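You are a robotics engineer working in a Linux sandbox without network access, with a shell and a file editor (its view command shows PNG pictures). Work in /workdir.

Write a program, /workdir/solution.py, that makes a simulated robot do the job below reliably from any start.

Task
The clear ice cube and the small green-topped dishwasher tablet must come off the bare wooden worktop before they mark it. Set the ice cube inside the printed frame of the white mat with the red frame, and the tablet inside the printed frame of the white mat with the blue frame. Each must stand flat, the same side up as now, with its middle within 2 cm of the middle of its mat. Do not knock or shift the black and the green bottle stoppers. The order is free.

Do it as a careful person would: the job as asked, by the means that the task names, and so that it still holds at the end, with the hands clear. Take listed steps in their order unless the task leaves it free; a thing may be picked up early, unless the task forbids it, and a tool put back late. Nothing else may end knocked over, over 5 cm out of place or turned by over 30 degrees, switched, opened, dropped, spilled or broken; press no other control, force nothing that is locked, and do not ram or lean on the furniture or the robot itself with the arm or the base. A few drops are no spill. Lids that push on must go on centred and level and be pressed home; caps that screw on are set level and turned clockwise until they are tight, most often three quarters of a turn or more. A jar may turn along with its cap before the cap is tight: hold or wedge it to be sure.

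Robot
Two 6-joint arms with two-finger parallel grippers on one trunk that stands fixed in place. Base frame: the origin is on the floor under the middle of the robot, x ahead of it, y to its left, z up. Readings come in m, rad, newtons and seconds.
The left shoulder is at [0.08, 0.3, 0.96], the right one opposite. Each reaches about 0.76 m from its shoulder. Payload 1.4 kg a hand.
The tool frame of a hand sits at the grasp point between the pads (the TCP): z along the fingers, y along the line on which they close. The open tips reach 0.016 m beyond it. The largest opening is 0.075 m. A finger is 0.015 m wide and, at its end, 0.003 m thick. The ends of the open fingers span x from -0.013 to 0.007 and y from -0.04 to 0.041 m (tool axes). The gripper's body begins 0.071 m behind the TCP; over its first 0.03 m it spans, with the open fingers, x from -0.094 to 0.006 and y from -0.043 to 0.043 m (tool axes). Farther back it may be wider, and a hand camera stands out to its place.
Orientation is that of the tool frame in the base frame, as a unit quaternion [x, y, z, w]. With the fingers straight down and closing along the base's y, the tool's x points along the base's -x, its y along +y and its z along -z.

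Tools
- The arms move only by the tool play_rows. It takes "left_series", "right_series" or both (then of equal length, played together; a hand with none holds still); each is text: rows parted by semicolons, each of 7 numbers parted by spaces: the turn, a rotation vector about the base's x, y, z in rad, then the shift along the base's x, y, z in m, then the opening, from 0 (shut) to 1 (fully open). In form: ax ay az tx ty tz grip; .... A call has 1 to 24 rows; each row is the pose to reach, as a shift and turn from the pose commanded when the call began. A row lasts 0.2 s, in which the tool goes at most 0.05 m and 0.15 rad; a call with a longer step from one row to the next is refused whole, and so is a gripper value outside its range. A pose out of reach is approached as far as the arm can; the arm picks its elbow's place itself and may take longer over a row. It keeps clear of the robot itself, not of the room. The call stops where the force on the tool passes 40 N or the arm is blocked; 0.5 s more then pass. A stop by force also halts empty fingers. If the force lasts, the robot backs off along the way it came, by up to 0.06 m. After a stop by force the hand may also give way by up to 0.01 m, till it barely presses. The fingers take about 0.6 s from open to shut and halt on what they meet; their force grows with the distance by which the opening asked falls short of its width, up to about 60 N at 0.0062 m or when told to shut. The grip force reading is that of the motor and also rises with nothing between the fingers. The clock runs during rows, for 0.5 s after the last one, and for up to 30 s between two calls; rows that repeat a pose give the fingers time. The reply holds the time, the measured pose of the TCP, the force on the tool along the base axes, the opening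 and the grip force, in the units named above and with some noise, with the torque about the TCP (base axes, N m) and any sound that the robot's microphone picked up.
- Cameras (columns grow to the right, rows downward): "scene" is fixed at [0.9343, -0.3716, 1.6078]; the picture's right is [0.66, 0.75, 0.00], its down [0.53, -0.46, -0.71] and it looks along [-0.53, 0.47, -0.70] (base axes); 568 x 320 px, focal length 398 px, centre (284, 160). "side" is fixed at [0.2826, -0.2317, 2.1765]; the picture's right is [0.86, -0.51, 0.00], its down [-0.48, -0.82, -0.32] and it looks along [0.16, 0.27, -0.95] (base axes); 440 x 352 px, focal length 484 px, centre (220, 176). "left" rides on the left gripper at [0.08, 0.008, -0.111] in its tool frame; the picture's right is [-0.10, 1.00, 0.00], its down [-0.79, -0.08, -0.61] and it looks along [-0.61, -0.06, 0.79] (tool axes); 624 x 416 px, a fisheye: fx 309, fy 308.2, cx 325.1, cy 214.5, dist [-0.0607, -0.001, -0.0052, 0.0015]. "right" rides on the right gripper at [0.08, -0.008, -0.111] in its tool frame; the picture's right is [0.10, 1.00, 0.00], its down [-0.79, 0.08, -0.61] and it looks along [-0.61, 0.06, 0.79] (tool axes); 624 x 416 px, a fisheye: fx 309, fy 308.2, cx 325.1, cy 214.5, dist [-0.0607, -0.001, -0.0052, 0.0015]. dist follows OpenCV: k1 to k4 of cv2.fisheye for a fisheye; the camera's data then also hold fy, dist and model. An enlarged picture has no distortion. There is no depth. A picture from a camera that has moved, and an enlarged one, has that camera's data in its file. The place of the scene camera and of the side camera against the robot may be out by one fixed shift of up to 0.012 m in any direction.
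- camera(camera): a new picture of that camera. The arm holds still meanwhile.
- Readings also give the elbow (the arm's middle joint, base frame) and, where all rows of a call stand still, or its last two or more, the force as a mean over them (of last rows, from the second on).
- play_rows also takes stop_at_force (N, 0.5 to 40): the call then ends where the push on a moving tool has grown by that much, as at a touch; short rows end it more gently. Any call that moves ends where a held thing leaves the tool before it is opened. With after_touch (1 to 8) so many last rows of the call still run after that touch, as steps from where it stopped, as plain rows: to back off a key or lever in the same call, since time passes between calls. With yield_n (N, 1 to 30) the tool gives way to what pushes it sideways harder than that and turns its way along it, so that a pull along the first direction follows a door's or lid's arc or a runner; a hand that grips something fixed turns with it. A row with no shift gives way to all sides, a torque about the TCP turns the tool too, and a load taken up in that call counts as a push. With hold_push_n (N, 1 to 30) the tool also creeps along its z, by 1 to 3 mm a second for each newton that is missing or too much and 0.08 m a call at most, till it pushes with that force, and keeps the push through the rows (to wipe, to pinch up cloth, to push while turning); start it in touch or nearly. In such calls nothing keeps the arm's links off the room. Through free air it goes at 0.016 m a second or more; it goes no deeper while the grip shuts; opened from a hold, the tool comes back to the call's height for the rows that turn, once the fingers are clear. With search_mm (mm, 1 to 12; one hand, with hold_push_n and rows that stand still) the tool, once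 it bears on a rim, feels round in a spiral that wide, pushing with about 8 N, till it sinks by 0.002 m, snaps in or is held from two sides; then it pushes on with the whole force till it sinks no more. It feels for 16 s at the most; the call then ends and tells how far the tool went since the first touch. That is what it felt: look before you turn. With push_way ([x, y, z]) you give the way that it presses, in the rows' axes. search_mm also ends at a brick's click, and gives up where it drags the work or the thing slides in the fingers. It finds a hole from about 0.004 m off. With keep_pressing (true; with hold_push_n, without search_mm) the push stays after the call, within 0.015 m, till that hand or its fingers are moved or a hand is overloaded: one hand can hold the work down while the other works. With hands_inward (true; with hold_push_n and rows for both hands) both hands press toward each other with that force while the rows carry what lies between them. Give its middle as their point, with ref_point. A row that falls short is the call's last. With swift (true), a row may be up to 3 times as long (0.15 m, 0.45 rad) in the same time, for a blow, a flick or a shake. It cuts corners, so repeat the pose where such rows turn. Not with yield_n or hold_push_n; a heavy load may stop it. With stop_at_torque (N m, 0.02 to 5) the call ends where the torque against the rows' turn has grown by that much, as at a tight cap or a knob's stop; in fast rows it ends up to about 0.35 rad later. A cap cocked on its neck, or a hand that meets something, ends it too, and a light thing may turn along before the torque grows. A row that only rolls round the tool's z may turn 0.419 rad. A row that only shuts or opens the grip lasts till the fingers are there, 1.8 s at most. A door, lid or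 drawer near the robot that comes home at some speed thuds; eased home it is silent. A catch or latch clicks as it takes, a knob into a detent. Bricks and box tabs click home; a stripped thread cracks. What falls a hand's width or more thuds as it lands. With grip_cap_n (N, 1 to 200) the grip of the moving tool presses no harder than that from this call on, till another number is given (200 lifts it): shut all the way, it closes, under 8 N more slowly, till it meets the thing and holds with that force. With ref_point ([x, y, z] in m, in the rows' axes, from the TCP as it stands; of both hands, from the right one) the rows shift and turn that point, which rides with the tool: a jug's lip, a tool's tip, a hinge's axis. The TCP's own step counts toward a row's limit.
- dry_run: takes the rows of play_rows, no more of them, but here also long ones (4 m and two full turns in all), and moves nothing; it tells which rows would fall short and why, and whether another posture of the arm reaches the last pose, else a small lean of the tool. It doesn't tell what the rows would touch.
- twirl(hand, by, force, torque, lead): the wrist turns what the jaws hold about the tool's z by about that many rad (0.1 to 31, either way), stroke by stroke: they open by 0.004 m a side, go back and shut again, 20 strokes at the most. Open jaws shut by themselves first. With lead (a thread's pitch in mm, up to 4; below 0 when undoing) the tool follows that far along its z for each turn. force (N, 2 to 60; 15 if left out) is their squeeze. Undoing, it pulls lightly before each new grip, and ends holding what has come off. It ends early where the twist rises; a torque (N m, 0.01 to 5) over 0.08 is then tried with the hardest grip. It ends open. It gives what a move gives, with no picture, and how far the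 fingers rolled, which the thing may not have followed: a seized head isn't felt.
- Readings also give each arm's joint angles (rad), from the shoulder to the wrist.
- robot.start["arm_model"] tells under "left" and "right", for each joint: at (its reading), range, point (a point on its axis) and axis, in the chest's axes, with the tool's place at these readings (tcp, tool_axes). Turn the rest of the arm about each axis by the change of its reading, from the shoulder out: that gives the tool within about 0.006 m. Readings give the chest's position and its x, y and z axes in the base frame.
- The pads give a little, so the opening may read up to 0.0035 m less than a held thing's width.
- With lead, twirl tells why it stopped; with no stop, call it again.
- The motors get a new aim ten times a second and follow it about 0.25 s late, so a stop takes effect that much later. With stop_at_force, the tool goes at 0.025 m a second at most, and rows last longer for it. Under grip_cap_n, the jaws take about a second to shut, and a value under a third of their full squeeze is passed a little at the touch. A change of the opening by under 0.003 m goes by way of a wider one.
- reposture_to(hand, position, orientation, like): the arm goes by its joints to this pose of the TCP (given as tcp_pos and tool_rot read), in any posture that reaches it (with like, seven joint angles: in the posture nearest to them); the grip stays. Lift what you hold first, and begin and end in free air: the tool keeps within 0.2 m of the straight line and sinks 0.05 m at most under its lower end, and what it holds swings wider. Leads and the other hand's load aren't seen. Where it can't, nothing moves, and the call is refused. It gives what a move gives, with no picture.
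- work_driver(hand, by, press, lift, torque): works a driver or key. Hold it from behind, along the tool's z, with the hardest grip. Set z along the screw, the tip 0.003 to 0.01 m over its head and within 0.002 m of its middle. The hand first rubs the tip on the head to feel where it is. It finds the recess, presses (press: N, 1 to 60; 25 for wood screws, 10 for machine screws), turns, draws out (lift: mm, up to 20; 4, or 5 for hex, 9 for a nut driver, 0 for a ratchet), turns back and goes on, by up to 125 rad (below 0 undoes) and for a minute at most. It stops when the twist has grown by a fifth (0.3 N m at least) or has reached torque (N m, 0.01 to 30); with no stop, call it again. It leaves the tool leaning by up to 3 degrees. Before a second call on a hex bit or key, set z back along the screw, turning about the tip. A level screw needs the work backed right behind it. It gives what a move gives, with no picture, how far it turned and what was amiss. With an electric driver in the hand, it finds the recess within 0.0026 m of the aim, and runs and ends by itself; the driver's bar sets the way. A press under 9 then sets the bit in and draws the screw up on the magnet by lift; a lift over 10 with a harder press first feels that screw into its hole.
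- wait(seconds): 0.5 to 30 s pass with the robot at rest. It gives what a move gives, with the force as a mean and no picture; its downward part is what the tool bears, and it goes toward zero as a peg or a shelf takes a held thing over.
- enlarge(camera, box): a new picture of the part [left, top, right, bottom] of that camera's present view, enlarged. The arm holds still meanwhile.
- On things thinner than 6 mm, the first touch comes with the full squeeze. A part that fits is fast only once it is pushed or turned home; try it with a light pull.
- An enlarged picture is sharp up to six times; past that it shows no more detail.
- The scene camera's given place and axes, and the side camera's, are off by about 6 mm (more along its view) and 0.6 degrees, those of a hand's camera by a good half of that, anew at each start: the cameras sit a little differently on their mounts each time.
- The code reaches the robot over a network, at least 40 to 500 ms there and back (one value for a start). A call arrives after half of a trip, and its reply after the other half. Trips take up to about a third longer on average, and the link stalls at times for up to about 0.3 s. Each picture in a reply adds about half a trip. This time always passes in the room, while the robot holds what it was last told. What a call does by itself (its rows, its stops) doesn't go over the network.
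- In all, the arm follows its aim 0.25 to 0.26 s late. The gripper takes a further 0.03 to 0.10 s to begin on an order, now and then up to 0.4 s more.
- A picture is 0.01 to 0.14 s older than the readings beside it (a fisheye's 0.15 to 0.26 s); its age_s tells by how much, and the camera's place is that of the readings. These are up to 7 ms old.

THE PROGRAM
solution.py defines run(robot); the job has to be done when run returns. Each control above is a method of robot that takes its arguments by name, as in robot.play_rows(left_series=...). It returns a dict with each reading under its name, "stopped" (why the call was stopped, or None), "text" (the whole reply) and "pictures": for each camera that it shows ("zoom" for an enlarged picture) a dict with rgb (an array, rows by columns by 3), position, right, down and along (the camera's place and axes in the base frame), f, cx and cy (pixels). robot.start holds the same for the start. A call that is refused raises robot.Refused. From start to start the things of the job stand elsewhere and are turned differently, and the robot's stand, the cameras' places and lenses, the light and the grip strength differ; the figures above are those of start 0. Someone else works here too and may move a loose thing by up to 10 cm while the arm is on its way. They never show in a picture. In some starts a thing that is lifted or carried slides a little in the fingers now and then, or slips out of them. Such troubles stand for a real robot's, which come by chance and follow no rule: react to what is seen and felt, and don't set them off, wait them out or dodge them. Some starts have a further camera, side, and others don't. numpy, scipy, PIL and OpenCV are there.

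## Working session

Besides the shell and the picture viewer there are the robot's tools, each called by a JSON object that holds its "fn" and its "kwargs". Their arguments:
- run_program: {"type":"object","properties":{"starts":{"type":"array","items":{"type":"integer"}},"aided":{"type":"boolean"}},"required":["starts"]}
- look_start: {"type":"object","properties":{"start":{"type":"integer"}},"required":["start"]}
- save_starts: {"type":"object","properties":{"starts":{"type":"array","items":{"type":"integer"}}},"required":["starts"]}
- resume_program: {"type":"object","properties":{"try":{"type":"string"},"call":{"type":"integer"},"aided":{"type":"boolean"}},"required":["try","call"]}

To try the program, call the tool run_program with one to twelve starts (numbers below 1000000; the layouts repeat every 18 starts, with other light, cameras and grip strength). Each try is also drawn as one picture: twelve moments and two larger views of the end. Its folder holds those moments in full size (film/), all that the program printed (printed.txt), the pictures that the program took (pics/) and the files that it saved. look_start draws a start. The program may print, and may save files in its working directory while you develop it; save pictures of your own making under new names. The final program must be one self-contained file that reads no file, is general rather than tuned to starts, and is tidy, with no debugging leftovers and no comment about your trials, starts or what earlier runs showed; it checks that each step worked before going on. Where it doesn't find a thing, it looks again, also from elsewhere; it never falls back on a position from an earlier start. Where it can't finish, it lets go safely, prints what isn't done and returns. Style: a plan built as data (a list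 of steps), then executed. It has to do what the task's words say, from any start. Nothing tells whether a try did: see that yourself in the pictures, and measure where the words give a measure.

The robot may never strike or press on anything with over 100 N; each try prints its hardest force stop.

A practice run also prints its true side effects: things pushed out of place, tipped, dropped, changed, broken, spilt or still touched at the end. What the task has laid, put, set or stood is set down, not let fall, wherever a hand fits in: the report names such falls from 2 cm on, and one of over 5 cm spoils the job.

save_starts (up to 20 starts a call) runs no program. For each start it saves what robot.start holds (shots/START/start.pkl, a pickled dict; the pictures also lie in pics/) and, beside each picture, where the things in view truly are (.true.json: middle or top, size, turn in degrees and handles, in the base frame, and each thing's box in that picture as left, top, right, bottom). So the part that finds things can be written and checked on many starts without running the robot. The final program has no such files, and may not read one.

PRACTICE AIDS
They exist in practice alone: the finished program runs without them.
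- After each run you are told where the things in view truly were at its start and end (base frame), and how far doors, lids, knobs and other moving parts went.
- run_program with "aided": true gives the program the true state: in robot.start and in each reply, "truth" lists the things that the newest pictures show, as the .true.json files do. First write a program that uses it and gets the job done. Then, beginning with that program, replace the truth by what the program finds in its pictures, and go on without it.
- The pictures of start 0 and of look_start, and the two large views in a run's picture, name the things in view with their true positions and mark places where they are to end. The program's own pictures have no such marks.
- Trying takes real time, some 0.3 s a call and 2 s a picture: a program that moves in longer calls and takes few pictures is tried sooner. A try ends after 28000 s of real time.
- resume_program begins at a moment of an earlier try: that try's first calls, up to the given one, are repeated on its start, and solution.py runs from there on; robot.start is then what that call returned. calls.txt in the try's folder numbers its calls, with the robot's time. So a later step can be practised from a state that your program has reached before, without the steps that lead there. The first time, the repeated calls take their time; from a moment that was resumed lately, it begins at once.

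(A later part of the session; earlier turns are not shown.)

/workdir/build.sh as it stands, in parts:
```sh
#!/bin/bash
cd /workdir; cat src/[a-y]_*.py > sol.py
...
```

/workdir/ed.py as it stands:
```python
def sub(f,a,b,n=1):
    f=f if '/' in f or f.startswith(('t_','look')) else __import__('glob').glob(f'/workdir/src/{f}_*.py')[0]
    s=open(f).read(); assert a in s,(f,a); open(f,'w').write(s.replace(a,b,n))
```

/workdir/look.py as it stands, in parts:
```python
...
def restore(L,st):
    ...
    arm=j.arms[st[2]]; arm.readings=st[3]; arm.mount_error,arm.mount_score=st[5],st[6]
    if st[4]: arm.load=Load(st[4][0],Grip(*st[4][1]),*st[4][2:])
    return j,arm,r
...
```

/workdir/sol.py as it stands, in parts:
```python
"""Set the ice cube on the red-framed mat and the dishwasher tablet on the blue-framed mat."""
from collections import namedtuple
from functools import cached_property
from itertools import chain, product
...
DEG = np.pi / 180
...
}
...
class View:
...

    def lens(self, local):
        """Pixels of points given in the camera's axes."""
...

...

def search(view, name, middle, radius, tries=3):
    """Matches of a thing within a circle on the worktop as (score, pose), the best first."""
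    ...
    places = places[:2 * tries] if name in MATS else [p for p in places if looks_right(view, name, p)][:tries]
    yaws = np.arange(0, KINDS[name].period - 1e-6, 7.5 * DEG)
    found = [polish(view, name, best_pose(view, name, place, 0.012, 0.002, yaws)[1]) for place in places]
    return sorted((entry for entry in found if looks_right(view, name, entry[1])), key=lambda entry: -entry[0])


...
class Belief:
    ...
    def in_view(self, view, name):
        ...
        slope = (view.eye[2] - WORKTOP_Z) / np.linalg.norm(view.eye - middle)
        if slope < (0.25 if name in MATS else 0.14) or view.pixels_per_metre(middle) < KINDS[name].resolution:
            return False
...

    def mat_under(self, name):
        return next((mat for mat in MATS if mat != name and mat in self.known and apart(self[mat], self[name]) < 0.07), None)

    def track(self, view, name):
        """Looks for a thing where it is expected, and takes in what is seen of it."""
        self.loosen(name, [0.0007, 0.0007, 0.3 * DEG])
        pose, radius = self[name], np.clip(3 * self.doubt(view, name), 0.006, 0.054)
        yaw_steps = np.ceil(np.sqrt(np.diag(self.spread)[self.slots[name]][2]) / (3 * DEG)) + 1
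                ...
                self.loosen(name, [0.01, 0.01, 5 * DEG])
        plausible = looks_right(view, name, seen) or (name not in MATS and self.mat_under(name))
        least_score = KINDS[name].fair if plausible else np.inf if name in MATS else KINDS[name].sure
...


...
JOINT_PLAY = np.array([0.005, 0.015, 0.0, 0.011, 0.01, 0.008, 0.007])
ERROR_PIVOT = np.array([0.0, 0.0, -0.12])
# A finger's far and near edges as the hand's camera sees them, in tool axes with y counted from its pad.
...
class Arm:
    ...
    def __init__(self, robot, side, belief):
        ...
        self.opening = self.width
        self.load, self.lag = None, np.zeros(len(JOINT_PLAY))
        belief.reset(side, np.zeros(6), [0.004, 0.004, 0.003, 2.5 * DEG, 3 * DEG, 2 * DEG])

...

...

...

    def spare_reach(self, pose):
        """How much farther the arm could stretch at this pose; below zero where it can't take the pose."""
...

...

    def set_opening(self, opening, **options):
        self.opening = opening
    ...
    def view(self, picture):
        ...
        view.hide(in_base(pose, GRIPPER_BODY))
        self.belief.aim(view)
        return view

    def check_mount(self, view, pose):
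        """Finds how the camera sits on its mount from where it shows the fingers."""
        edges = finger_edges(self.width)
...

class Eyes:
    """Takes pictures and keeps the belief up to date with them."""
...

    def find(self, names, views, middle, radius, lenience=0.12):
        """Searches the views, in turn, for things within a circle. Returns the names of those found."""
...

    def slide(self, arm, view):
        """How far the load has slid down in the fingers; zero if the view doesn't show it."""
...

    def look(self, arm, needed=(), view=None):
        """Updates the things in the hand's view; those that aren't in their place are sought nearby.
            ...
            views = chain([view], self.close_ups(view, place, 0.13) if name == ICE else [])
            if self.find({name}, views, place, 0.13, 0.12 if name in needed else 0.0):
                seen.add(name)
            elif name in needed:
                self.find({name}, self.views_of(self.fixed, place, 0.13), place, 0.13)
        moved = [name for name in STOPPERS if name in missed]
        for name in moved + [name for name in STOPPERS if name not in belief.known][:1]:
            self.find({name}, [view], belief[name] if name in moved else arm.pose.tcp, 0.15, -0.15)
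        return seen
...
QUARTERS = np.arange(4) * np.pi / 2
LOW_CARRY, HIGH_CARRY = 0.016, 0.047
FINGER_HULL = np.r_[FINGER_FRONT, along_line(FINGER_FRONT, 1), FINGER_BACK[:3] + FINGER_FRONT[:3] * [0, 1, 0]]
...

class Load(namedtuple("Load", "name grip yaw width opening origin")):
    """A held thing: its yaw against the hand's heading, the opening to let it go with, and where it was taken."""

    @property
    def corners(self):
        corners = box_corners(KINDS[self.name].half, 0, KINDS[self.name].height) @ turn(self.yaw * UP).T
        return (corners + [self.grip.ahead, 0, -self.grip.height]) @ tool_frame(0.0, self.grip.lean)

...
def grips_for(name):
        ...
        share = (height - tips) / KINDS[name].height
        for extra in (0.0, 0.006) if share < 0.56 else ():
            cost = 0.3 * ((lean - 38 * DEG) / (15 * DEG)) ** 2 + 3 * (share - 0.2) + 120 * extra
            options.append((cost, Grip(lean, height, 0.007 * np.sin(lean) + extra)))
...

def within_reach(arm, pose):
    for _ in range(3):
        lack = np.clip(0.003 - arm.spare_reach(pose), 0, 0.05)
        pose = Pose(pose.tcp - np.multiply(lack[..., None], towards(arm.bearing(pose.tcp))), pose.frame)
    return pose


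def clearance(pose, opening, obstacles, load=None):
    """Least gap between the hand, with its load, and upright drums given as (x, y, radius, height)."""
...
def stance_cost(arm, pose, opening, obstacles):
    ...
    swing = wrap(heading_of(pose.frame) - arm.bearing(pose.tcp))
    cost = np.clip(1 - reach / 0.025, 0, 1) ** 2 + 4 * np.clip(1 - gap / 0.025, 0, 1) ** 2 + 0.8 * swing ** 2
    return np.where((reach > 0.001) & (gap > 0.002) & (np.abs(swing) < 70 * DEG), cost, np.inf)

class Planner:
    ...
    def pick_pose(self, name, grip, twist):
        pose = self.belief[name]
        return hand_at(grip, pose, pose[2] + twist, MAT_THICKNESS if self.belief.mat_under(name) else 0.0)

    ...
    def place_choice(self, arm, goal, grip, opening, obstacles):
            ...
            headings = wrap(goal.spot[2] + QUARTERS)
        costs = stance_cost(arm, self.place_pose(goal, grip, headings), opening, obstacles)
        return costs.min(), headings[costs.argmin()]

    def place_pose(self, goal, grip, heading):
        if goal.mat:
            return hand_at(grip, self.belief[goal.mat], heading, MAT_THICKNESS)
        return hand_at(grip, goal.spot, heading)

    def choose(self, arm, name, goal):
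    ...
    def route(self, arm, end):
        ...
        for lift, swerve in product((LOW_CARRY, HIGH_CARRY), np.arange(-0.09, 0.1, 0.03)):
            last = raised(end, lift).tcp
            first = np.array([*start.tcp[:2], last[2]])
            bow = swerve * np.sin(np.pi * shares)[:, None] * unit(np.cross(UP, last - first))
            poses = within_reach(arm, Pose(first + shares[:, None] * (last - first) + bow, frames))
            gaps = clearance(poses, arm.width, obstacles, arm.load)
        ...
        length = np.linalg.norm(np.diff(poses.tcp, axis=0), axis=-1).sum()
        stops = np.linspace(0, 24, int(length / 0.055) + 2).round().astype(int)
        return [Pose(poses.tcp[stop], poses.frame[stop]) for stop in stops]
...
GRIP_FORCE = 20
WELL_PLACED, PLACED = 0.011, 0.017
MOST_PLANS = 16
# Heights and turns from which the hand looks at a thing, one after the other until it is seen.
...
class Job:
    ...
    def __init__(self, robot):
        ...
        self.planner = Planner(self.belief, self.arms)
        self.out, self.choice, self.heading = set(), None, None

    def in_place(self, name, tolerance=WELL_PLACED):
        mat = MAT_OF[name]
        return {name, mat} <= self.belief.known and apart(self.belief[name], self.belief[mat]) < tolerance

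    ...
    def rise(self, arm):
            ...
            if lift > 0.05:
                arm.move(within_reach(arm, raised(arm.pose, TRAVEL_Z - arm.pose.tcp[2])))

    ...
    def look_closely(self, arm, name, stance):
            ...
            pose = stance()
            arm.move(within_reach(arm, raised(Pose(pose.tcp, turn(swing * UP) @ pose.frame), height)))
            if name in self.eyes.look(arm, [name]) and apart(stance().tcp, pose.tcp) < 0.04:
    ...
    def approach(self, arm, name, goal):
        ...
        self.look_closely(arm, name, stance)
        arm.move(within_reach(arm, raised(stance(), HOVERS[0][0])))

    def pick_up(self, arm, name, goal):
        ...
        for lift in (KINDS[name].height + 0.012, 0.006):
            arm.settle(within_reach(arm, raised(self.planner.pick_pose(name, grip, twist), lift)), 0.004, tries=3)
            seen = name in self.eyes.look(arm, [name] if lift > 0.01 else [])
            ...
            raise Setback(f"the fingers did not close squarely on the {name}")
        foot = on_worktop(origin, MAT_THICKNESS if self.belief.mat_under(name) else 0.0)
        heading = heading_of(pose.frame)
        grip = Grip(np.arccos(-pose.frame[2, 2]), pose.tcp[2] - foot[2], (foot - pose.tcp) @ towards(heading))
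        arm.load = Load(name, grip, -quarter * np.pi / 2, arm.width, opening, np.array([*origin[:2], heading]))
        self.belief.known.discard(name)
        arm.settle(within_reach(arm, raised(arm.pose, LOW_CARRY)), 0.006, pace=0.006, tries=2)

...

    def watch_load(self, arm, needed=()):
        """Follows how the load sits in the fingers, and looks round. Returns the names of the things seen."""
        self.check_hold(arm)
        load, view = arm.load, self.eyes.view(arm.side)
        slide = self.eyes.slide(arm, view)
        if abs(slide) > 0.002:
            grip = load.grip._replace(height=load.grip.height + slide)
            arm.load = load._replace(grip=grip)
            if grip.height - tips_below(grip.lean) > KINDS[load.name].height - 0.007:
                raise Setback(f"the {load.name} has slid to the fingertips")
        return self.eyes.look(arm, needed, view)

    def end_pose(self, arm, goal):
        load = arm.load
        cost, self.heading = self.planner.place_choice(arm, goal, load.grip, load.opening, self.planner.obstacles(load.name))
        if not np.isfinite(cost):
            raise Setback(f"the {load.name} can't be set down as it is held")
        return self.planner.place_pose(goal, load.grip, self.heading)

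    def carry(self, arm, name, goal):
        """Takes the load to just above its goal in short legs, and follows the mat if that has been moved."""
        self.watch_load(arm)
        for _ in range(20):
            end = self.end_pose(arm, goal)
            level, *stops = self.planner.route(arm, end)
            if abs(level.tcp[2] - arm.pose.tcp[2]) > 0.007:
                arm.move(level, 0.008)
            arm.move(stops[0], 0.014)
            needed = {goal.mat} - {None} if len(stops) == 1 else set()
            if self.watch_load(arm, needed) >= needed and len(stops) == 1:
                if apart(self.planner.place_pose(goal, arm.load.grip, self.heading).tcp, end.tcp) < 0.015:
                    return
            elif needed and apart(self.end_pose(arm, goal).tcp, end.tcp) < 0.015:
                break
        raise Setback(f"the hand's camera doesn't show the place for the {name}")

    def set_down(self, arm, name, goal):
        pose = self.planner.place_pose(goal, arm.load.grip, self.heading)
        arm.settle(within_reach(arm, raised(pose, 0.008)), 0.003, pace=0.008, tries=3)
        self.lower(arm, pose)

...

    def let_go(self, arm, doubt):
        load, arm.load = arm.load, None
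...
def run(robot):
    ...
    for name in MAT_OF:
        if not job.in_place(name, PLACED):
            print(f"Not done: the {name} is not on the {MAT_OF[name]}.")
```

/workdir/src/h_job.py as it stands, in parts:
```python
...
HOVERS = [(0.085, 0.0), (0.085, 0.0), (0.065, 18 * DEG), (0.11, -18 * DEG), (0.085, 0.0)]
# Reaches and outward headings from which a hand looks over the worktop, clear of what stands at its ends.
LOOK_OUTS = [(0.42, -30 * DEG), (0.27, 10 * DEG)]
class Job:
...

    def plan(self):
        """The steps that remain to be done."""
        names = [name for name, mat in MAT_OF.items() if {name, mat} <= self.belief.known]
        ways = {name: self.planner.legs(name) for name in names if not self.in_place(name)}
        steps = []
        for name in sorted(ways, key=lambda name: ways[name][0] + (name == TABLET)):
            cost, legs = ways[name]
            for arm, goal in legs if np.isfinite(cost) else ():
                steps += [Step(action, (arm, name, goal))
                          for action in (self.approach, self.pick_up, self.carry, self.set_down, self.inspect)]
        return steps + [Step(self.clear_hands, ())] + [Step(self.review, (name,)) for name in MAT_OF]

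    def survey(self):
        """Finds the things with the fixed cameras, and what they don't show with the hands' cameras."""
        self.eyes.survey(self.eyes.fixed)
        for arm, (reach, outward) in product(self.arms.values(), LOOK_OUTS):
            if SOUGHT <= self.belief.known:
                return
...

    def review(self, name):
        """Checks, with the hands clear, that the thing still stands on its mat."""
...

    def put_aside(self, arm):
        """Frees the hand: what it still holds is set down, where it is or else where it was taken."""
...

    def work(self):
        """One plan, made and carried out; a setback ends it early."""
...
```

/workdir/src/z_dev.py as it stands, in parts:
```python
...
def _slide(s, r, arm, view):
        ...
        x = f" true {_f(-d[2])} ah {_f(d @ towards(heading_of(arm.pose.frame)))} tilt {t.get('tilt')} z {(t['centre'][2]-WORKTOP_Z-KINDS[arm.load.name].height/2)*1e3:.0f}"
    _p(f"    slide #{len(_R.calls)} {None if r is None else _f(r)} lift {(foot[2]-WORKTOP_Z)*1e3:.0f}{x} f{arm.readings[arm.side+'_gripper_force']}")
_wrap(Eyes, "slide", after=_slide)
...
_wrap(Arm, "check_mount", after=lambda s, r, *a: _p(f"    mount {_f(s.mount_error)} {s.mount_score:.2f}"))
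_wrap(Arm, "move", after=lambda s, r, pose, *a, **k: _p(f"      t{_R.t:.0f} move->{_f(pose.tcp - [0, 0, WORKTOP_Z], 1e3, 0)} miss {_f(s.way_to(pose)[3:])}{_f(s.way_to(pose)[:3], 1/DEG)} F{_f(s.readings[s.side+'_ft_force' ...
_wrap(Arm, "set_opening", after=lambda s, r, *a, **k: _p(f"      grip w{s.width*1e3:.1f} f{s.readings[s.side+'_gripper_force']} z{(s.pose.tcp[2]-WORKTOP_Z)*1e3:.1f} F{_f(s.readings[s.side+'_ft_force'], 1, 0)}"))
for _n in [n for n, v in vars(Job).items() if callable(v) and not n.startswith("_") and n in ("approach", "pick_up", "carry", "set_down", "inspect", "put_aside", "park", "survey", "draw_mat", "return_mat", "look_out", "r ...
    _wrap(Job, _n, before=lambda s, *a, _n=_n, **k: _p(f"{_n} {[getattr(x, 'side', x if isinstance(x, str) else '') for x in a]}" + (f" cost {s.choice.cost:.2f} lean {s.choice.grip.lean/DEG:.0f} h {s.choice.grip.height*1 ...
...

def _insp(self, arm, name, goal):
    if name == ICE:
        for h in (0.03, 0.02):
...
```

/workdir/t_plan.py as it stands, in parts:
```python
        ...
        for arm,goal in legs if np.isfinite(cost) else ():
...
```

```bash
cd /workdir && cp -r src src_bak_012 && cat > /tmp/e.py <<'E'
import sys; sys.path.insert(0,'/workdir')
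from ed import sub
sub('a','''from collections import namedtuple
''','''import re
from collections import Counter, namedtuple
from copy import copy
''')
sub('b','''    def lens(self, local):''','''    def over(self, level):
        """The same view for things that stand so far above the worktop."""
        view = copy(self)
        view.eye, view.given_eye, view.pivot = np.array([self.eye, self.given_eye, self.pivot]) - level * UP
        return view

    def lens(self, local):''')
# belief
sub('d','''    def mat_under(self, name):
        return next((mat for mat in MATS if mat != name and mat in self.known and apart(self[mat], self[name]) < 0.07), None)
''','''    def off_mats(self, name):
        """How far a small thing's middle is outside the nearest mat."""
        mats = [self[mat] for mat in MATS if mat in self.known and name not in MATS]
        offsets = [(on_worktop(self[name]) - on_worktop(mat)) @ turn(mat[2] * UP) for mat in mats]
        return min((np.abs(offset).max() for offset in offsets), default=1.0) - KINDS[RED_MAT].half[0]

    def level(self, name):
        return MAT_THICKNESS if self.off_mats(name) < 0.004 else 0.0
''')
sub('d','''        self.loosen(name, [0.0007, 0.0007, 0.3 * DEG])
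''','''        view = view.over(self.level(name))
        self.aim(view)
        self.loosen(name, [0.0007, 0.0007, 0.3 * DEG])
''')
sub('d','(name not in MATS and self.mat_under(name))','self.off_mats(name) < 0.02')
sub('d','slope < (0.25 if name in MATS else 0.14)','slope < (0.2 if name in MATS else 0.14)')
sub('c','''def search(view, name, middle, radius, tries=3):''','''def search_round(view, name, place, radius):
    yaws = np.arange(0, KINDS[name].period - 1e-6, 7.5 * DEG)
    return polish(view, name, best_pose(view, name, place, radius, 0.002, yaws)[1])


def search(view, name, middle, radius, tries=3):''')
sub('c','''    yaws = np.arange(0, KINDS[name].period - 1e-6, 7.5 * DEG)
    found = [polish(view, name, best_pose(view, name, place, 0.012, 0.002, yaws)[1]) for place in places]
''','''    found = [search_round(view, name, place, 0.012) for place in places]
''')
# arm
sub('e','''ERROR_PIVOT =''','''# A nearly straight arm is hard to steer, so some reach is always kept in hand.
LEAST_REACH, SHORT_REACH = 0.003, 0.02
ERROR_PIVOT =''')
sub('e','''        self.load, self.lag = None, np.zeros(len(JOINT_PLAY))
''','''        self.load, self.command, self.lag = None, self.read_pose, np.zeros(len(JOINT_PLAY))
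''')
s=open('/workdir/src/e_arm.py').read()
a=s.index('    def spare_reach('); b=s.index('    def set_opening(')
s=s[:a]+'''    def stretch(self, pose):
        """How much farther the arm could stretch at this pose, and whether its joints allow the pose."""
        tcp, frame = self.as_read(pose)
        upper, fore, hand = self.links
        wrist, fingers = tcp + frame @ self.wrist, frame[..., 2]
        out = towards(self.bearing(wrist))
        pitch = np.arctan2(np.sum(fingers * out, -1), -fingers[..., 2])
        far = np.sum((wrist - self.base) * out, -1) - self.shoulder[0] - hand * np.sin(pitch)
        high = wrist[..., 2] + hand * np.cos(pitch) - self.shoulder[1]
        span = np.hypot(far, high)
        bend = np.arccos(np.clip((span ** 2 + fore ** 2 - upper ** 2) / (2 * span * fore), -1, 1))
        return upper + fore - span, (np.abs(np.arctan2(high, far) - bend + np.pi / 2 - pitch) < 1.72) & (span > 0.14)

    def spare_reach(self, pose):
        spare, allowed = self.stretch(pose)
        return np.where(allowed, spare, -1.0)

    def within_reach(self, pose, least=LEAST_REACH, most=np.inf):
        """The pose, shifted along the arm until the spare reach lies between the bounds."""
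        for _ in range(3):
            spare = self.stretch(pose)[0][..., None]
            pose = Pose(pose.tcp + (spare - np.clip(spare, least, most)) * towards(self.bearing(pose.tcp)), pose.frame)
        return pose

    def play(self, rows, **options):
        """Plays rows of (turn, shift) from the pose now commanded, and notes how the joints trail it."""
        before, grip = self.read_pose, np.clip(self.opening / FULL_OPENING, 0, 1)
        series = "; ".join(" ".join(f"{value:.5f}" for value in (*row, grip)) for row in rows)
        try:
            self.readings = self.robot.play_rows(**{f"{self.side}_series": series}, **options)
        except self.robot.Refused as refusal:
            raise Setback(f"a move of the {self.side} arm was refused: {refusal}") from refusal
        travel = np.linalg.norm(self.read_pose.tcp - before.tcp)
        self.belief.loosen(self.side, [0.0004 + 0.004 * travel, 0.0008 + 0.012 * travel, 0.0004 + 0.004 * travel]
                           + [(0.08 + 1.2 * travel) * DEG] * 3)
        if self.readings["stopped"]:
            self.command, self.lag = self.read_pose, 0 * self.lag
            raise Setback(f"the {self.side} arm was stopped: {self.readings['stopped']}")

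        fell_short = re.search(r"out of reach.*?row (\\d+)", self.readings["text"])
        self.command = moved(self.command, rows[int(fell_short[1]) - 1 if fell_short else -1])
        play, noise = self.joint_play, np.diag([0.002] * 3 + [0.001] * 3) ** 2
        unexplained = way_between(self.read_pose, self.command) - play @ self.lag
        self.lag = np.clip(self.lag + play.T @ np.linalg.solve(play @ play.T + noise, unexplained), -1, 1)
        if not fell_short:
            self.command = moved(self.read_pose, play @ self.lag)

    def way_to(self, pose):
        return way_between(self.read_pose, self.as_read(pose))

    def move(self, pose, pace=0.03):
        """Takes up the joints' play, then goes straight to the pose, easing in and out, by about `pace` a row."""
        pose = self.within_reach(pose)
        way, play = self.way_to(pose), self.joint_play
        steps = np.linalg.pinv(play) @ way
        ways = np.sign(steps) * (np.abs(steps) > 0.2)
        lag = self.lag + ways * np.maximum(0.65 - ways * self.lag, 0)
        take_up = way_between(self.command, moved(self.read_pose, play @ lag))
        for_joints = min(np.abs(steps * JOINT_PLAY).max() / 0.06, 6)
        count = int(np.ceil(max(np.linalg.norm(way[:3]) / 0.085, np.linalg.norm(way[3:]) / pace, for_joints, 1.5)))
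        shares = 0.5 - 0.5 * np.cos(np.pi * np.r_[:count + 1, count] / count)
        rows = np.r_[np.zeros((1, 6)), [take_up / 2], take_up + np.outer(shares, way)]
        for first in range(0, len(rows) - 1, 24):
            self.play(rows[first + 1:first + 25] - rows[first])
        if np.linalg.norm(self.way_to(pose)[3:]) > 0.035:
            raise Setback(f"the {self.side} arm did not get where it was sent")

    def settle(self, pose, tolerance, pace=0.012, tries=4):
        """Goes to the pose, and makes up for what the soft joints leave short. Returns the miss.

        A nearly straight arm keeps its elbow still if that brings it close enough.
        """
        pose = self.within_reach(pose)
        for tries_left in range(tries, -1, -1):
            spare, aim = self.spare_reach(self.pose), pose
            if spare < SHORT_REACH and abs(self.spare_reach(pose) - spare) < 0.003:
                aim = self.within_reach(pose, spare, spare)
            angle, miss = np.linalg.norm(self.way_to(aim).reshape(2, 3), axis=-1)
            if not tries_left or (miss < tolerance and angle < 2.5 * DEG):
                return miss
            self.move(aim, pace)

'''+s[b:]
open('/workdir/src/e_arm.py','w').write(s)
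# eyes
s=open('/workdir/src/f_eyes.py').read()
a=s.index('    def slide('); b=s.index('    def look(')
s=s[:a]+'''    def find_on_mats(self, name, view):
        """Searches the mats near a small thing's last place, where its surroundings don't give it away."""
        belief = self.belief
        for mat in [mat for mat in MATS if mat in belief.known and apart(belief[mat], belief[name]) < 0.15]:
            if name in MAT_OF and belief.in_view(view, mat):
                near = self.close_up(view, on_worktop(belief[mat], 0.016), 0.08).over(MAT_THICKNESS)
                score, pose = search_round(near, name, belief[mat], 0.056)
                if score > KINDS[name].sure:
                    self.take_in(name, near, score, pose)
                    return True
        return False

    def slide(self, arm, view):
        """How far the load has slid down in the fingers, from the bands on its near face."""
        load, pose = arm.load, arm.pose
        foot, across = load.foot(pose), pose.frame[:, 1]
        if load.name == ICE:
            view = self.close_up(view, foot, 0.05)
        slides, heights = np.arange(-0.004, 0.028, 0.0005), np.arange(-0.04, 0.025, 0.0005)
        face = foot - load.depth * towards(heading_of(pose.frame))
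        pixels = view.project(face + grid(heights, np.linspace(-0.0115, 0.0115, 24)) @ [UP, across])
        if load.name == ICE:
            profile = np.quantile(view.line_strength(pixels, unit(pixels[1:2] - pixels[:1])), 0.2, axis=1)
            lift = (foot[2] - WORKTOP_Z) * UP
            shifts = lift + grid(np.arange(-2, 3) * 0.0007, -slides).reshape(-1, 2) @ [across, UP]
            scores = 2 * match(view, outline(ICE, load.pose(pose), view.eye - lift), shifts, 0.6, 0.45).reshape(5, -1).max(0)
        else:
            profile, scores = np.median(view.sample(view.green, pixels), axis=1), 0.0
        for low, high, weight in FACE_BANDS[load.name]:
            scores += weight * np.interp(np.linspace(low, high, 12) - slides[:, None], heights, profile).mean(1)
        return slides[scores.argmax()]

'''+s[b:]
open('/workdir/src/f_eyes.py','w').write(s)
sub('f','''class Eyes:''','''# Bands on a held thing's near face, from its foot up, that are rich (+) or poor (-) in lines or in green.
FACE_BANDS = {ICE: [(0.001, 0.007, 1.0), (-0.005, -0.001, -0.7), (0.010, 0.016, -0.3)],
              TABLET: [(0.011, 0.015, 1.0), (0.002, 0.009, -1.0)]}


class Eyes:''')
sub('f','''                    self.belief.aim(view)
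                    self.belief.place(name, pose, 0.05)
                    self.belief.fuse(view, name, pose, 0.0)
                    self.belief.loosen(name, (1.1 - score) * np.array([0.008, 0.008, 5 * DEG]))
''','''                    self.take_in(name, view, score, pose)
''')
sub('f','''    def find(self, names''','''    def take_in(self, name, view, score, pose):
        self.belief.aim(view)
        self.belief.place(name, pose, 0.05)
        self.belief.fuse(view, name, pose, 0.0)
        self.belief.loosen(name, (1.1 - score) * np.array([0.008, 0.008, 5 * DEG]))

    def find(self, names''')
sub('f','''            if self.find({name}, views, place, 0.13, 0.12 if name in needed else 0.0):
                seen.add(name)
            elif name in needed:
                self.find({name}, self.views_of(self.fixed, place, 0.13), place, 0.13)
''','''            if self.find({name}, views, place, 0.13, 0.12 if name in needed else 0.0):
                seen.add(name)
            elif name in needed and self.find_on_mats(name, view):
                seen.add(name)
            elif name in needed:
                self.find({name}, self.views_of(self.fixed, place, 0.13), place, 0.13)
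''')
# plan
sub('g','''class Load(namedtuple("Load", "name grip yaw width opening origin")):
    """A held thing: its yaw against the hand's heading, the opening to let it go with, and where it was taken."""

    @property
    def corners(self):
        corners = box_corners(KINDS[self.name].half, 0, KINDS[self.name].height) @ turn(self.yaw * UP).T
''','''class Load(namedtuple("Load", "name grip yaw width opening origin slide")):
    """A held thing with its grip as taken, its yaw against the hand's heading, the opening to let it go with,
    where it was taken, and how far it has slid down since."""

    @property
    def depth(self):
        return np.abs(towards(self.yaw)[:2]) @ KINDS[self.name].half

    @property
    def overlap(self):
        """How far the fingertips reach down its sides."""
        return KINDS[self.name].height - self.slide - self.grip.height + tips_below(self.grip.lean)

    @property
    def corners(self):
        corners = box_corners(KINDS[self.name].half, -self.slide, KINDS[self.name].height) @ turn(self.yaw * UP).T
''')
sub('g','''        for extra in (0.0, 0.006) if share < 0.56 else ():
''','''        for extra in () if share > 0.56 else (0.0,) if lean < 47 * DEG else (0.0, 0.006, 0.011):
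''')
sub('g','''def within_reach(arm, pose):
    for _ in range(3):
        lack = np.clip(0.003 - arm.spare_reach(pose), 0, 0.05)
        pose = Pose(pose.tcp - np.multiply(lack[..., None], towards(arm.bearing(pose.tcp))), pose.frame)
    return pose


''','')
sub('g','''    cost = np.clip(1 - reach / 0.025, 0, 1) ** 2 + 4 * np.clip(1 - gap / 0.025, 0, 1) ** 2 + 0.8 * swing ** 2
    return np.where((reach > 0.001) &''','''    cost = 0.8 * swing ** 2
    for room, ample, weight in ((reach, 0.03, 1), (reach, 0.012, 2), (gap, 0.025, 4)):
        cost = cost + weight * np.clip(1 - room / ample, 0, 1) ** 2
    return np.where((reach > LEAST_REACH - 0.002) &''')
sub('g','MAT_THICKNESS if self.belief.mat_under(name) else 0.0','self.belief.level(name)')
sub('g','''        costs = stance_cost(arm, self.place_pose(goal, grip, headings), opening, obstacles)
        return costs.min(), headings[costs.argmin()]

    def place_pose(self, goal, grip, heading):
        if goal.mat:
            return hand_at(grip, self.belief[goal.mat], heading, MAT_THICKNESS)
        return hand_at(grip, goal.spot, heading)
''','''        poses, shortfalls = self.place_pose(arm, goal, grip, headings)
        costs = stance_cost(arm, poses, opening, obstacles) + 100 * shortfalls
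        return costs.min(), headings[costs.argmin()]

    def place_pose(self, arm, goal, grip, heading):
        """The hand's pose to set a thing down, and how far it stays short of the middle of a far mat."""
        if not goal.mat:
            return hand_at(grip, goal.spot, heading), 0.0
        pose = hand_at(grip, self.belief[goal.mat], heading, MAT_THICKNESS)
        shortfall = np.clip(0.012 - arm.spare_reach(pose), 0, 0.008)
        return Pose(pose.tcp - shortfall[..., None] * towards(arm.bearing(pose.tcp)), pose.frame), shortfall
''')
sub('g','''raised(end, lift).tcp''','''raised(end, lift + arm.load.slide).tcp''')
sub('g','within_reach(arm, Pose(first','arm.within_reach(Pose(first')
sub('g','int(length / 0.055) + 2','int(length / LONGEST_LEG) + 2')
sub('g','LOW_CARRY, HIGH_CARRY = 0.016, 0.047','LOW_CARRY, HIGH_CARRY, LONGEST_LEG = 0.016, 0.047, 0.036')
# job
s=open('/workdir/src/h_job.py').read()
import re
s=s.replace("arm.move(within_reach(arm, raised(arm.pose, TRAVEL_Z - arm.pose.tcp[2])))","arm.move(raised(arm.pose, TRAVEL_Z - arm.pose.tcp[2]))")
s=s.replace("arm.move(within_reach(arm, raised(Pose(pose.tcp, turn(swing * UP) @ pose.frame), height)))","arm.move(raised(Pose(pose.tcp, turn(swing * UP) @ pose.frame), height))")
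s=s.replace("arm.move(within_reach(arm, raised(stance(), HOVERS[0][0])))","arm.settle(raised(stance(), HOVERS[0][0]), 0.012, pace=0.03, tries=1)")
s=s.replace("within_reach(arm, raised(self.planner.pick_pose(name, grip, twist), lift))","raised(self.planner.pick_pose(name, grip, twist), lift)")
s=s.replace("on_worktop(origin, MAT_THICKNESS if self.belief.mat_under(name) else 0.0)","on_worktop(origin, self.belief.level(name))")
s=s.replace("np.array([*origin[:2], heading]))","np.array([*origin[:2], heading]), 0.0)")
s=s.replace("within_reach(arm, raised(arm.pose, LOW_CARRY))","raised(arm.pose, LOW_CARRY)")
a=s.index('    def watch_load('); b=s.index('    def let_go(')
s=s[:a]+'''    def watch_load(self, arm, needed=()):
        """Follows how the load sits in the fingers, and looks round. Returns the names of the things seen."""
        self.check_hold(arm)
        view = self.eyes.view(arm.side)
        slide = self.eyes.slide(arm, view)
        if slide > arm.load.slide + 0.003:
            arm.load = arm.load._replace(slide=slide)
            if arm.load.overlap < 0.005:
                raise Setback(f"the {arm.load.name} has slid to the fingertips")
        return self.eyes.look(arm, needed, view)

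    def end_pose(self, arm, goal):
        return self.planner.place_pose(arm, goal, arm.load.grip, self.heading)[0]

    def carry(self, arm, name, goal):
        """Takes the load to just above its goal in short legs, and follows the mat if that has been moved."""
        self.watch_load(arm)
        for _ in range(MOST_LEGS):
            cost, self.heading = self.planner.place_choice(arm, goal, arm.load.grip, arm.load.opening, self.planner.obstacles(name))
            if not np.isfinite(cost):
                raise Setback(f"the {name} can't be set down as it is held")
            end = self.end_pose(arm, goal)
            level, stop, *later_stops = self.planner.route(arm, end)
            if not -0.012 < level.tcp[2] - arm.pose.tcp[2] < 0.006:
                arm.settle(level, 0.006, pace=0.008, tries=2)
            arm.move(stop, 0.012)
            seen = self.watch_load(arm)
            if not later_stops and goal.mat and goal.mat not in seen:
                arm.move(raised(stop, 0.02), 0.008)
                self.watch_load(arm, [goal.mat])
            if not later_stops and apart(self.end_pose(arm, goal).tcp, end.tcp) < 0.015:
                return
        raise Setback(f"the {name} does not get to its place")

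    def set_down(self, arm, name, goal):
        pose = self.end_pose(arm, goal)
        arm.settle(raised(pose, 0.008 + arm.load.slide), 0.003, pace=0.008, tries=3)
        self.placings[name] += bool(goal.mat)
        self.lower(arm, pose)

    def lower(self, arm, pose):
        """Brings the load down until it stands, and lets it go."""
        self.check_hold(arm)
        pose = Pose(pose.tcp + (arm.load.slide / 2 - 0.002) * UP, pose.frame)
        arm.settle(pose, 0.002, pace=0.004, tries=1)
        if arm.pose.tcp[2] > pose.tcp[2] + arm.load.slide / 2 + 0.004:
            arm.move(Pose(arm.pose.tcp - 0.004 * UP, pose.frame))
        self.check_hold(arm)
        self.let_go(arm, 0.005)

'''+s[b:]
s=s.replace("WELL_PLACED, PLACED = 0.011, 0.017\nMOST_PLANS = 16","WELL_PLACED, PLACED = 0.012, 0.017\nMOST_PLANS, MOST_LEGS = 20, 30")
s=s.replace('''        self.out, self.choice, self.heading = set(), None, None

    def in_place(self, name, tolerance=WELL_PLACED):
        mat = MAT_OF[name]
''','''        self.out, self.placings, self.choice, self.heading = set(), Counter(), None, None

    def in_place(self, name):
        """Whether a thing is on the middle of its mat; the first try has to be well within what is asked."""
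        mat, tolerance = MAT_OF[name], WELL_PLACED if self.placings[name] < 2 else PLACED
''')
s=s.replace("job.in_place(name, PLACED)","job.in_place(name)")
open('/workdir/src/h_job.py','w').write(s)
s=open('/workdir/src/z_dev.py').read(); s=s[:s.index('\ndef _insp')]; open('/workdir/src/z_dev.py','w').write(s)
sub('t_plan.py','q=j.planner.place_pose(goal,c.grip,h)','q=j.planner.place_pose(arm,goal,c.grip,h)[0]')
sub('look.py',"*st[4][2:])","*(list(st[4][2:])+[0.0])[:5])")
E
python3 /tmp/e.py && ./build.sh dev && grep -n "within_reach\|mat_under" sol.py && python3 t_plan.py
```

```text
666:    def within_reach(self, pose, least=LEAST_REACH, most=np.inf):
701:        pose = self.within_reach(pose)
721:        pose = self.within_reach(pose)
725:                aim = self.within_reach(pose, spare, spare)
1136:            poses = arm.within_reach(Pose(first + shares[:, None] * (last - first) + bow, frames))
0 ice 0.2 l l40 ah4 tw0 op58 r28/130 g30/111 | tab 2.2 l l54 ah6 tw180 op53 r111/12 g30/16 1.0s
1 ice 0.1 l l38 ah4 tw90 op58 r101/222 g71/229 | tab 0.3 r l38 ah4 tw180 op53 r209/50 g107/39 1.1s
2 ice 0.0 l l38 ah4 tw180 op58 r132/103 g125/134 | tab 0.8 r l50 ah5 tw98 op64 r30/56 g24/190 1.0s
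3 ice inf | tab 6.9 l l50 ah5 tw278 op64 r16/24 g9/49 via [0.63 0.02] r l52 ah6 tw90 op64 r15/52 g102/158 2.0s
4 ice 0.2 l l38 ah4 tw270 op58 r33/129 g68/191 | tab 0.4 r l48 ah5 tw270 op64 r78/31 g93/99 1.0s
5 ice 0.4 l l38 ah4 tw270 op58 r99/121 g83/146 | tab 0.2 r l48 ah5 tw180 op53 r93/25 g40/161 0.9s
6 ice 0.9 l l54 ah6 tw188 op58 r18/96 g60/134 | tab 0.4 r l48 ah5 tw270 op64 r64/27 g83/90 0.8s
7 ice 0.2 l l38 ah4 tw180 op58 r87/91 g111/78 | tab 0.3 r l40 ah4 tw180 op53 r28/68 g48/126 0.7s
8 ice 0.0 r l36 ah4 tw270 op58 r104/83 g36/28 | tab 0.3 r l38 ah4 tw90 op64 r194/157 g77/47 0.7s
9 ice 0.5 l l48 ah5 tw270 op58 r26/50 g59/154 | tab 0.4 r l38 ah4 tw90 op64 r72/61 g86/101 0.6s
10 ice 0.1 r l44 ah5 tw90 op58 r25/48 g33/62 | tab 0.6 r l38 ah4 tw270 op64 r138/29 g144/25 0.7s
11 ice 2.6 l l56 ah6 tw-8 op58 r10/160 g19/25 | tab 0.4 l l44 ah5 tw0 op53 r106/27 g128/89 0.6s
12 ice 0.2 l l50 ah5 tw180 op58 r26/58 g36/234 | tab 0.5 r l40 ah4 tw180 op53 r32/26 g17/88 0.8s
13 ice 0.4 l l48 ah5 tw270 op58 r28/189 g96/198 | tab 1.4 r l52 ah6 tw0 op53 r178/12 g164/37 1.0s
14 ice 0.5 r l44 ah5 tw82 op58 r25/58 g25/42 | tab 0.3 r l38 ah4 tw180 op53 r89/98 g57/68 0.6s
15 ice 0.3 l l44 ah5 tw90 op58 r32/65 g64/133 | tab 0.2 r l48 ah5 tw0 op53 r118/29 g104/42 0.6s
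16 ice 0.0 l l38 ah4 tw90 op58 r37/97 g26/70 | tab 2.0 r l48 ah5 tw8 op53 r47/167 g10/104 0.7s
17 ice 0.6 r l50 ah5 tw98 op58 r37/25 g20/107 | tab 0.5 r l38 ah4 tw270 op64 r105/105 g90/102 0.6s
```

```bash
cd /workdir && cat > /tmp/e.py <<'E'
import sys; sys.path.insert(0,'/workdir')
from ed import sub
s=open('/workdir/src/h_job.py').read()
a=s.index('    def plan('); b=s.index('    def survey(')
s=s[:a]+'''    def plan(self):
        """The steps that remain to be done."""
        names = [name for name, mat in MAT_OF.items() if {name, mat} <= self.belief.known]
        ways = {name: self.planner.legs(name) for name in names if not self.in_place(name)}
        steps = []
        for name in sorted(ways, key=lambda name: ways[name][0] + (name == TABLET)):
            cost, legs = ways[name]
            if not np.isfinite(cost):
                steps += [Step(self.size_up, (thing,)) for thing in (name, MAT_OF[name])]
                names.remove(name)
                continue
            for arm, goal in legs:
                steps += [Step(action, (arm, name, goal))
                          for action in (self.approach, self.pick_up, self.carry, self.set_down, self.inspect)]
        return steps + [Step(self.clear_hands, ())] + [Step(self.review, (name,)) for name in names]

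'''+s[b:]
a=s.index('    def review('); b=s.index('    def put_aside(')
s=s[:a]+'''    def size_up(self, name):
        """Looks at a thing with the nearer hand's camera."""
        arm = min(self.arms.values(), key=lambda arm: apart(arm.base, self.belief[name]))
        self.look_closely(arm, name, lambda: hand_at(ONLOOKER, self.belief[name], arm.bearing(self.belief[name])))

    def review(self, name):
        """Checks, with the hands clear, that the thing still stands on its mat."""
        for camera in self.eyes.fixed:
            view = self.eyes.close_up(self.eyes.view(camera), on_worktop(self.belief[name]), 0.08)
            if all(self.belief.in_view(view, thing) and self.belief.track(view, thing) for thing in (MAT_OF[name], name)):
                break
        else:
            self.size_up(name)
            self.clear_hands()
        if not self.in_place(name):
            raise Setback(f"the {name} is not on the {MAT_OF[name]}")

'''+s[b:]
a=s.index('    def work(')
s=s[:a]+'''    def free_hands(self):
        for arm in self.out:
            if arm.load:
                self.put_aside(arm)

    def work(self):
        """One plan, made and carried out; a setback ends it early."""
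        self.free_hands()
        if NEEDED - self.belief.known:
            self.survey()
        for step in self.plan():
            step.action(*step.arguments)


def attempt(action):
    try:
        action()
        return True
    except Setback as setback:
        print(f"Setback: {setback}.")
        return False


def run(robot):
    job, plans_ended = Job(robot), 0
    for _ in range(MOST_PLANS):
        if attempt(job.work):
            plans_ended += 1
            if plans_ended == 3 or all(map(job.in_place, MAT_OF)):
                break
    for action in (job.free_hands, job.clear_hands) * 2:
        attempt(action)
    for name, mat in MAT_OF.items():
        print(f"The {name} stands on the {mat}." if job.in_place(name) else f"Not done: the {name} is not on the {mat}.")
'''
s=s.replace('''# Reaches and outward''','''ONLOOKER = Grip(45 * DEG, 0.025, 0.01)
# Reaches and outward''')
open('/workdir/src/h_job.py','w').write(s)
sub('z','"review")]','"review", "size_up")]')
sub('z','''f"    slide #{len(_R.calls)} {None if r is None else _f(r)} lift''','''f"    slide #{len(_R.calls)} {None if r is None else _f(r)} was {arm.load.slide*1e3:.0f} lift''')
sub('z','''w{s.width*1e3:.1f} {s.readings['stopped'] or ''}"))''','''w{s.width*1e3:.1f} r{s.spare_reach(s.pose)*1e3:.0f} {s.readings['stopped'] or ''}{'SHORT' if 'out of reach' in s.readings['text'] else ''}"))''')
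E
python3 /tmp/e.py && ./build.sh dev && python3 -c "import sol"
```

```text
(no output)
```

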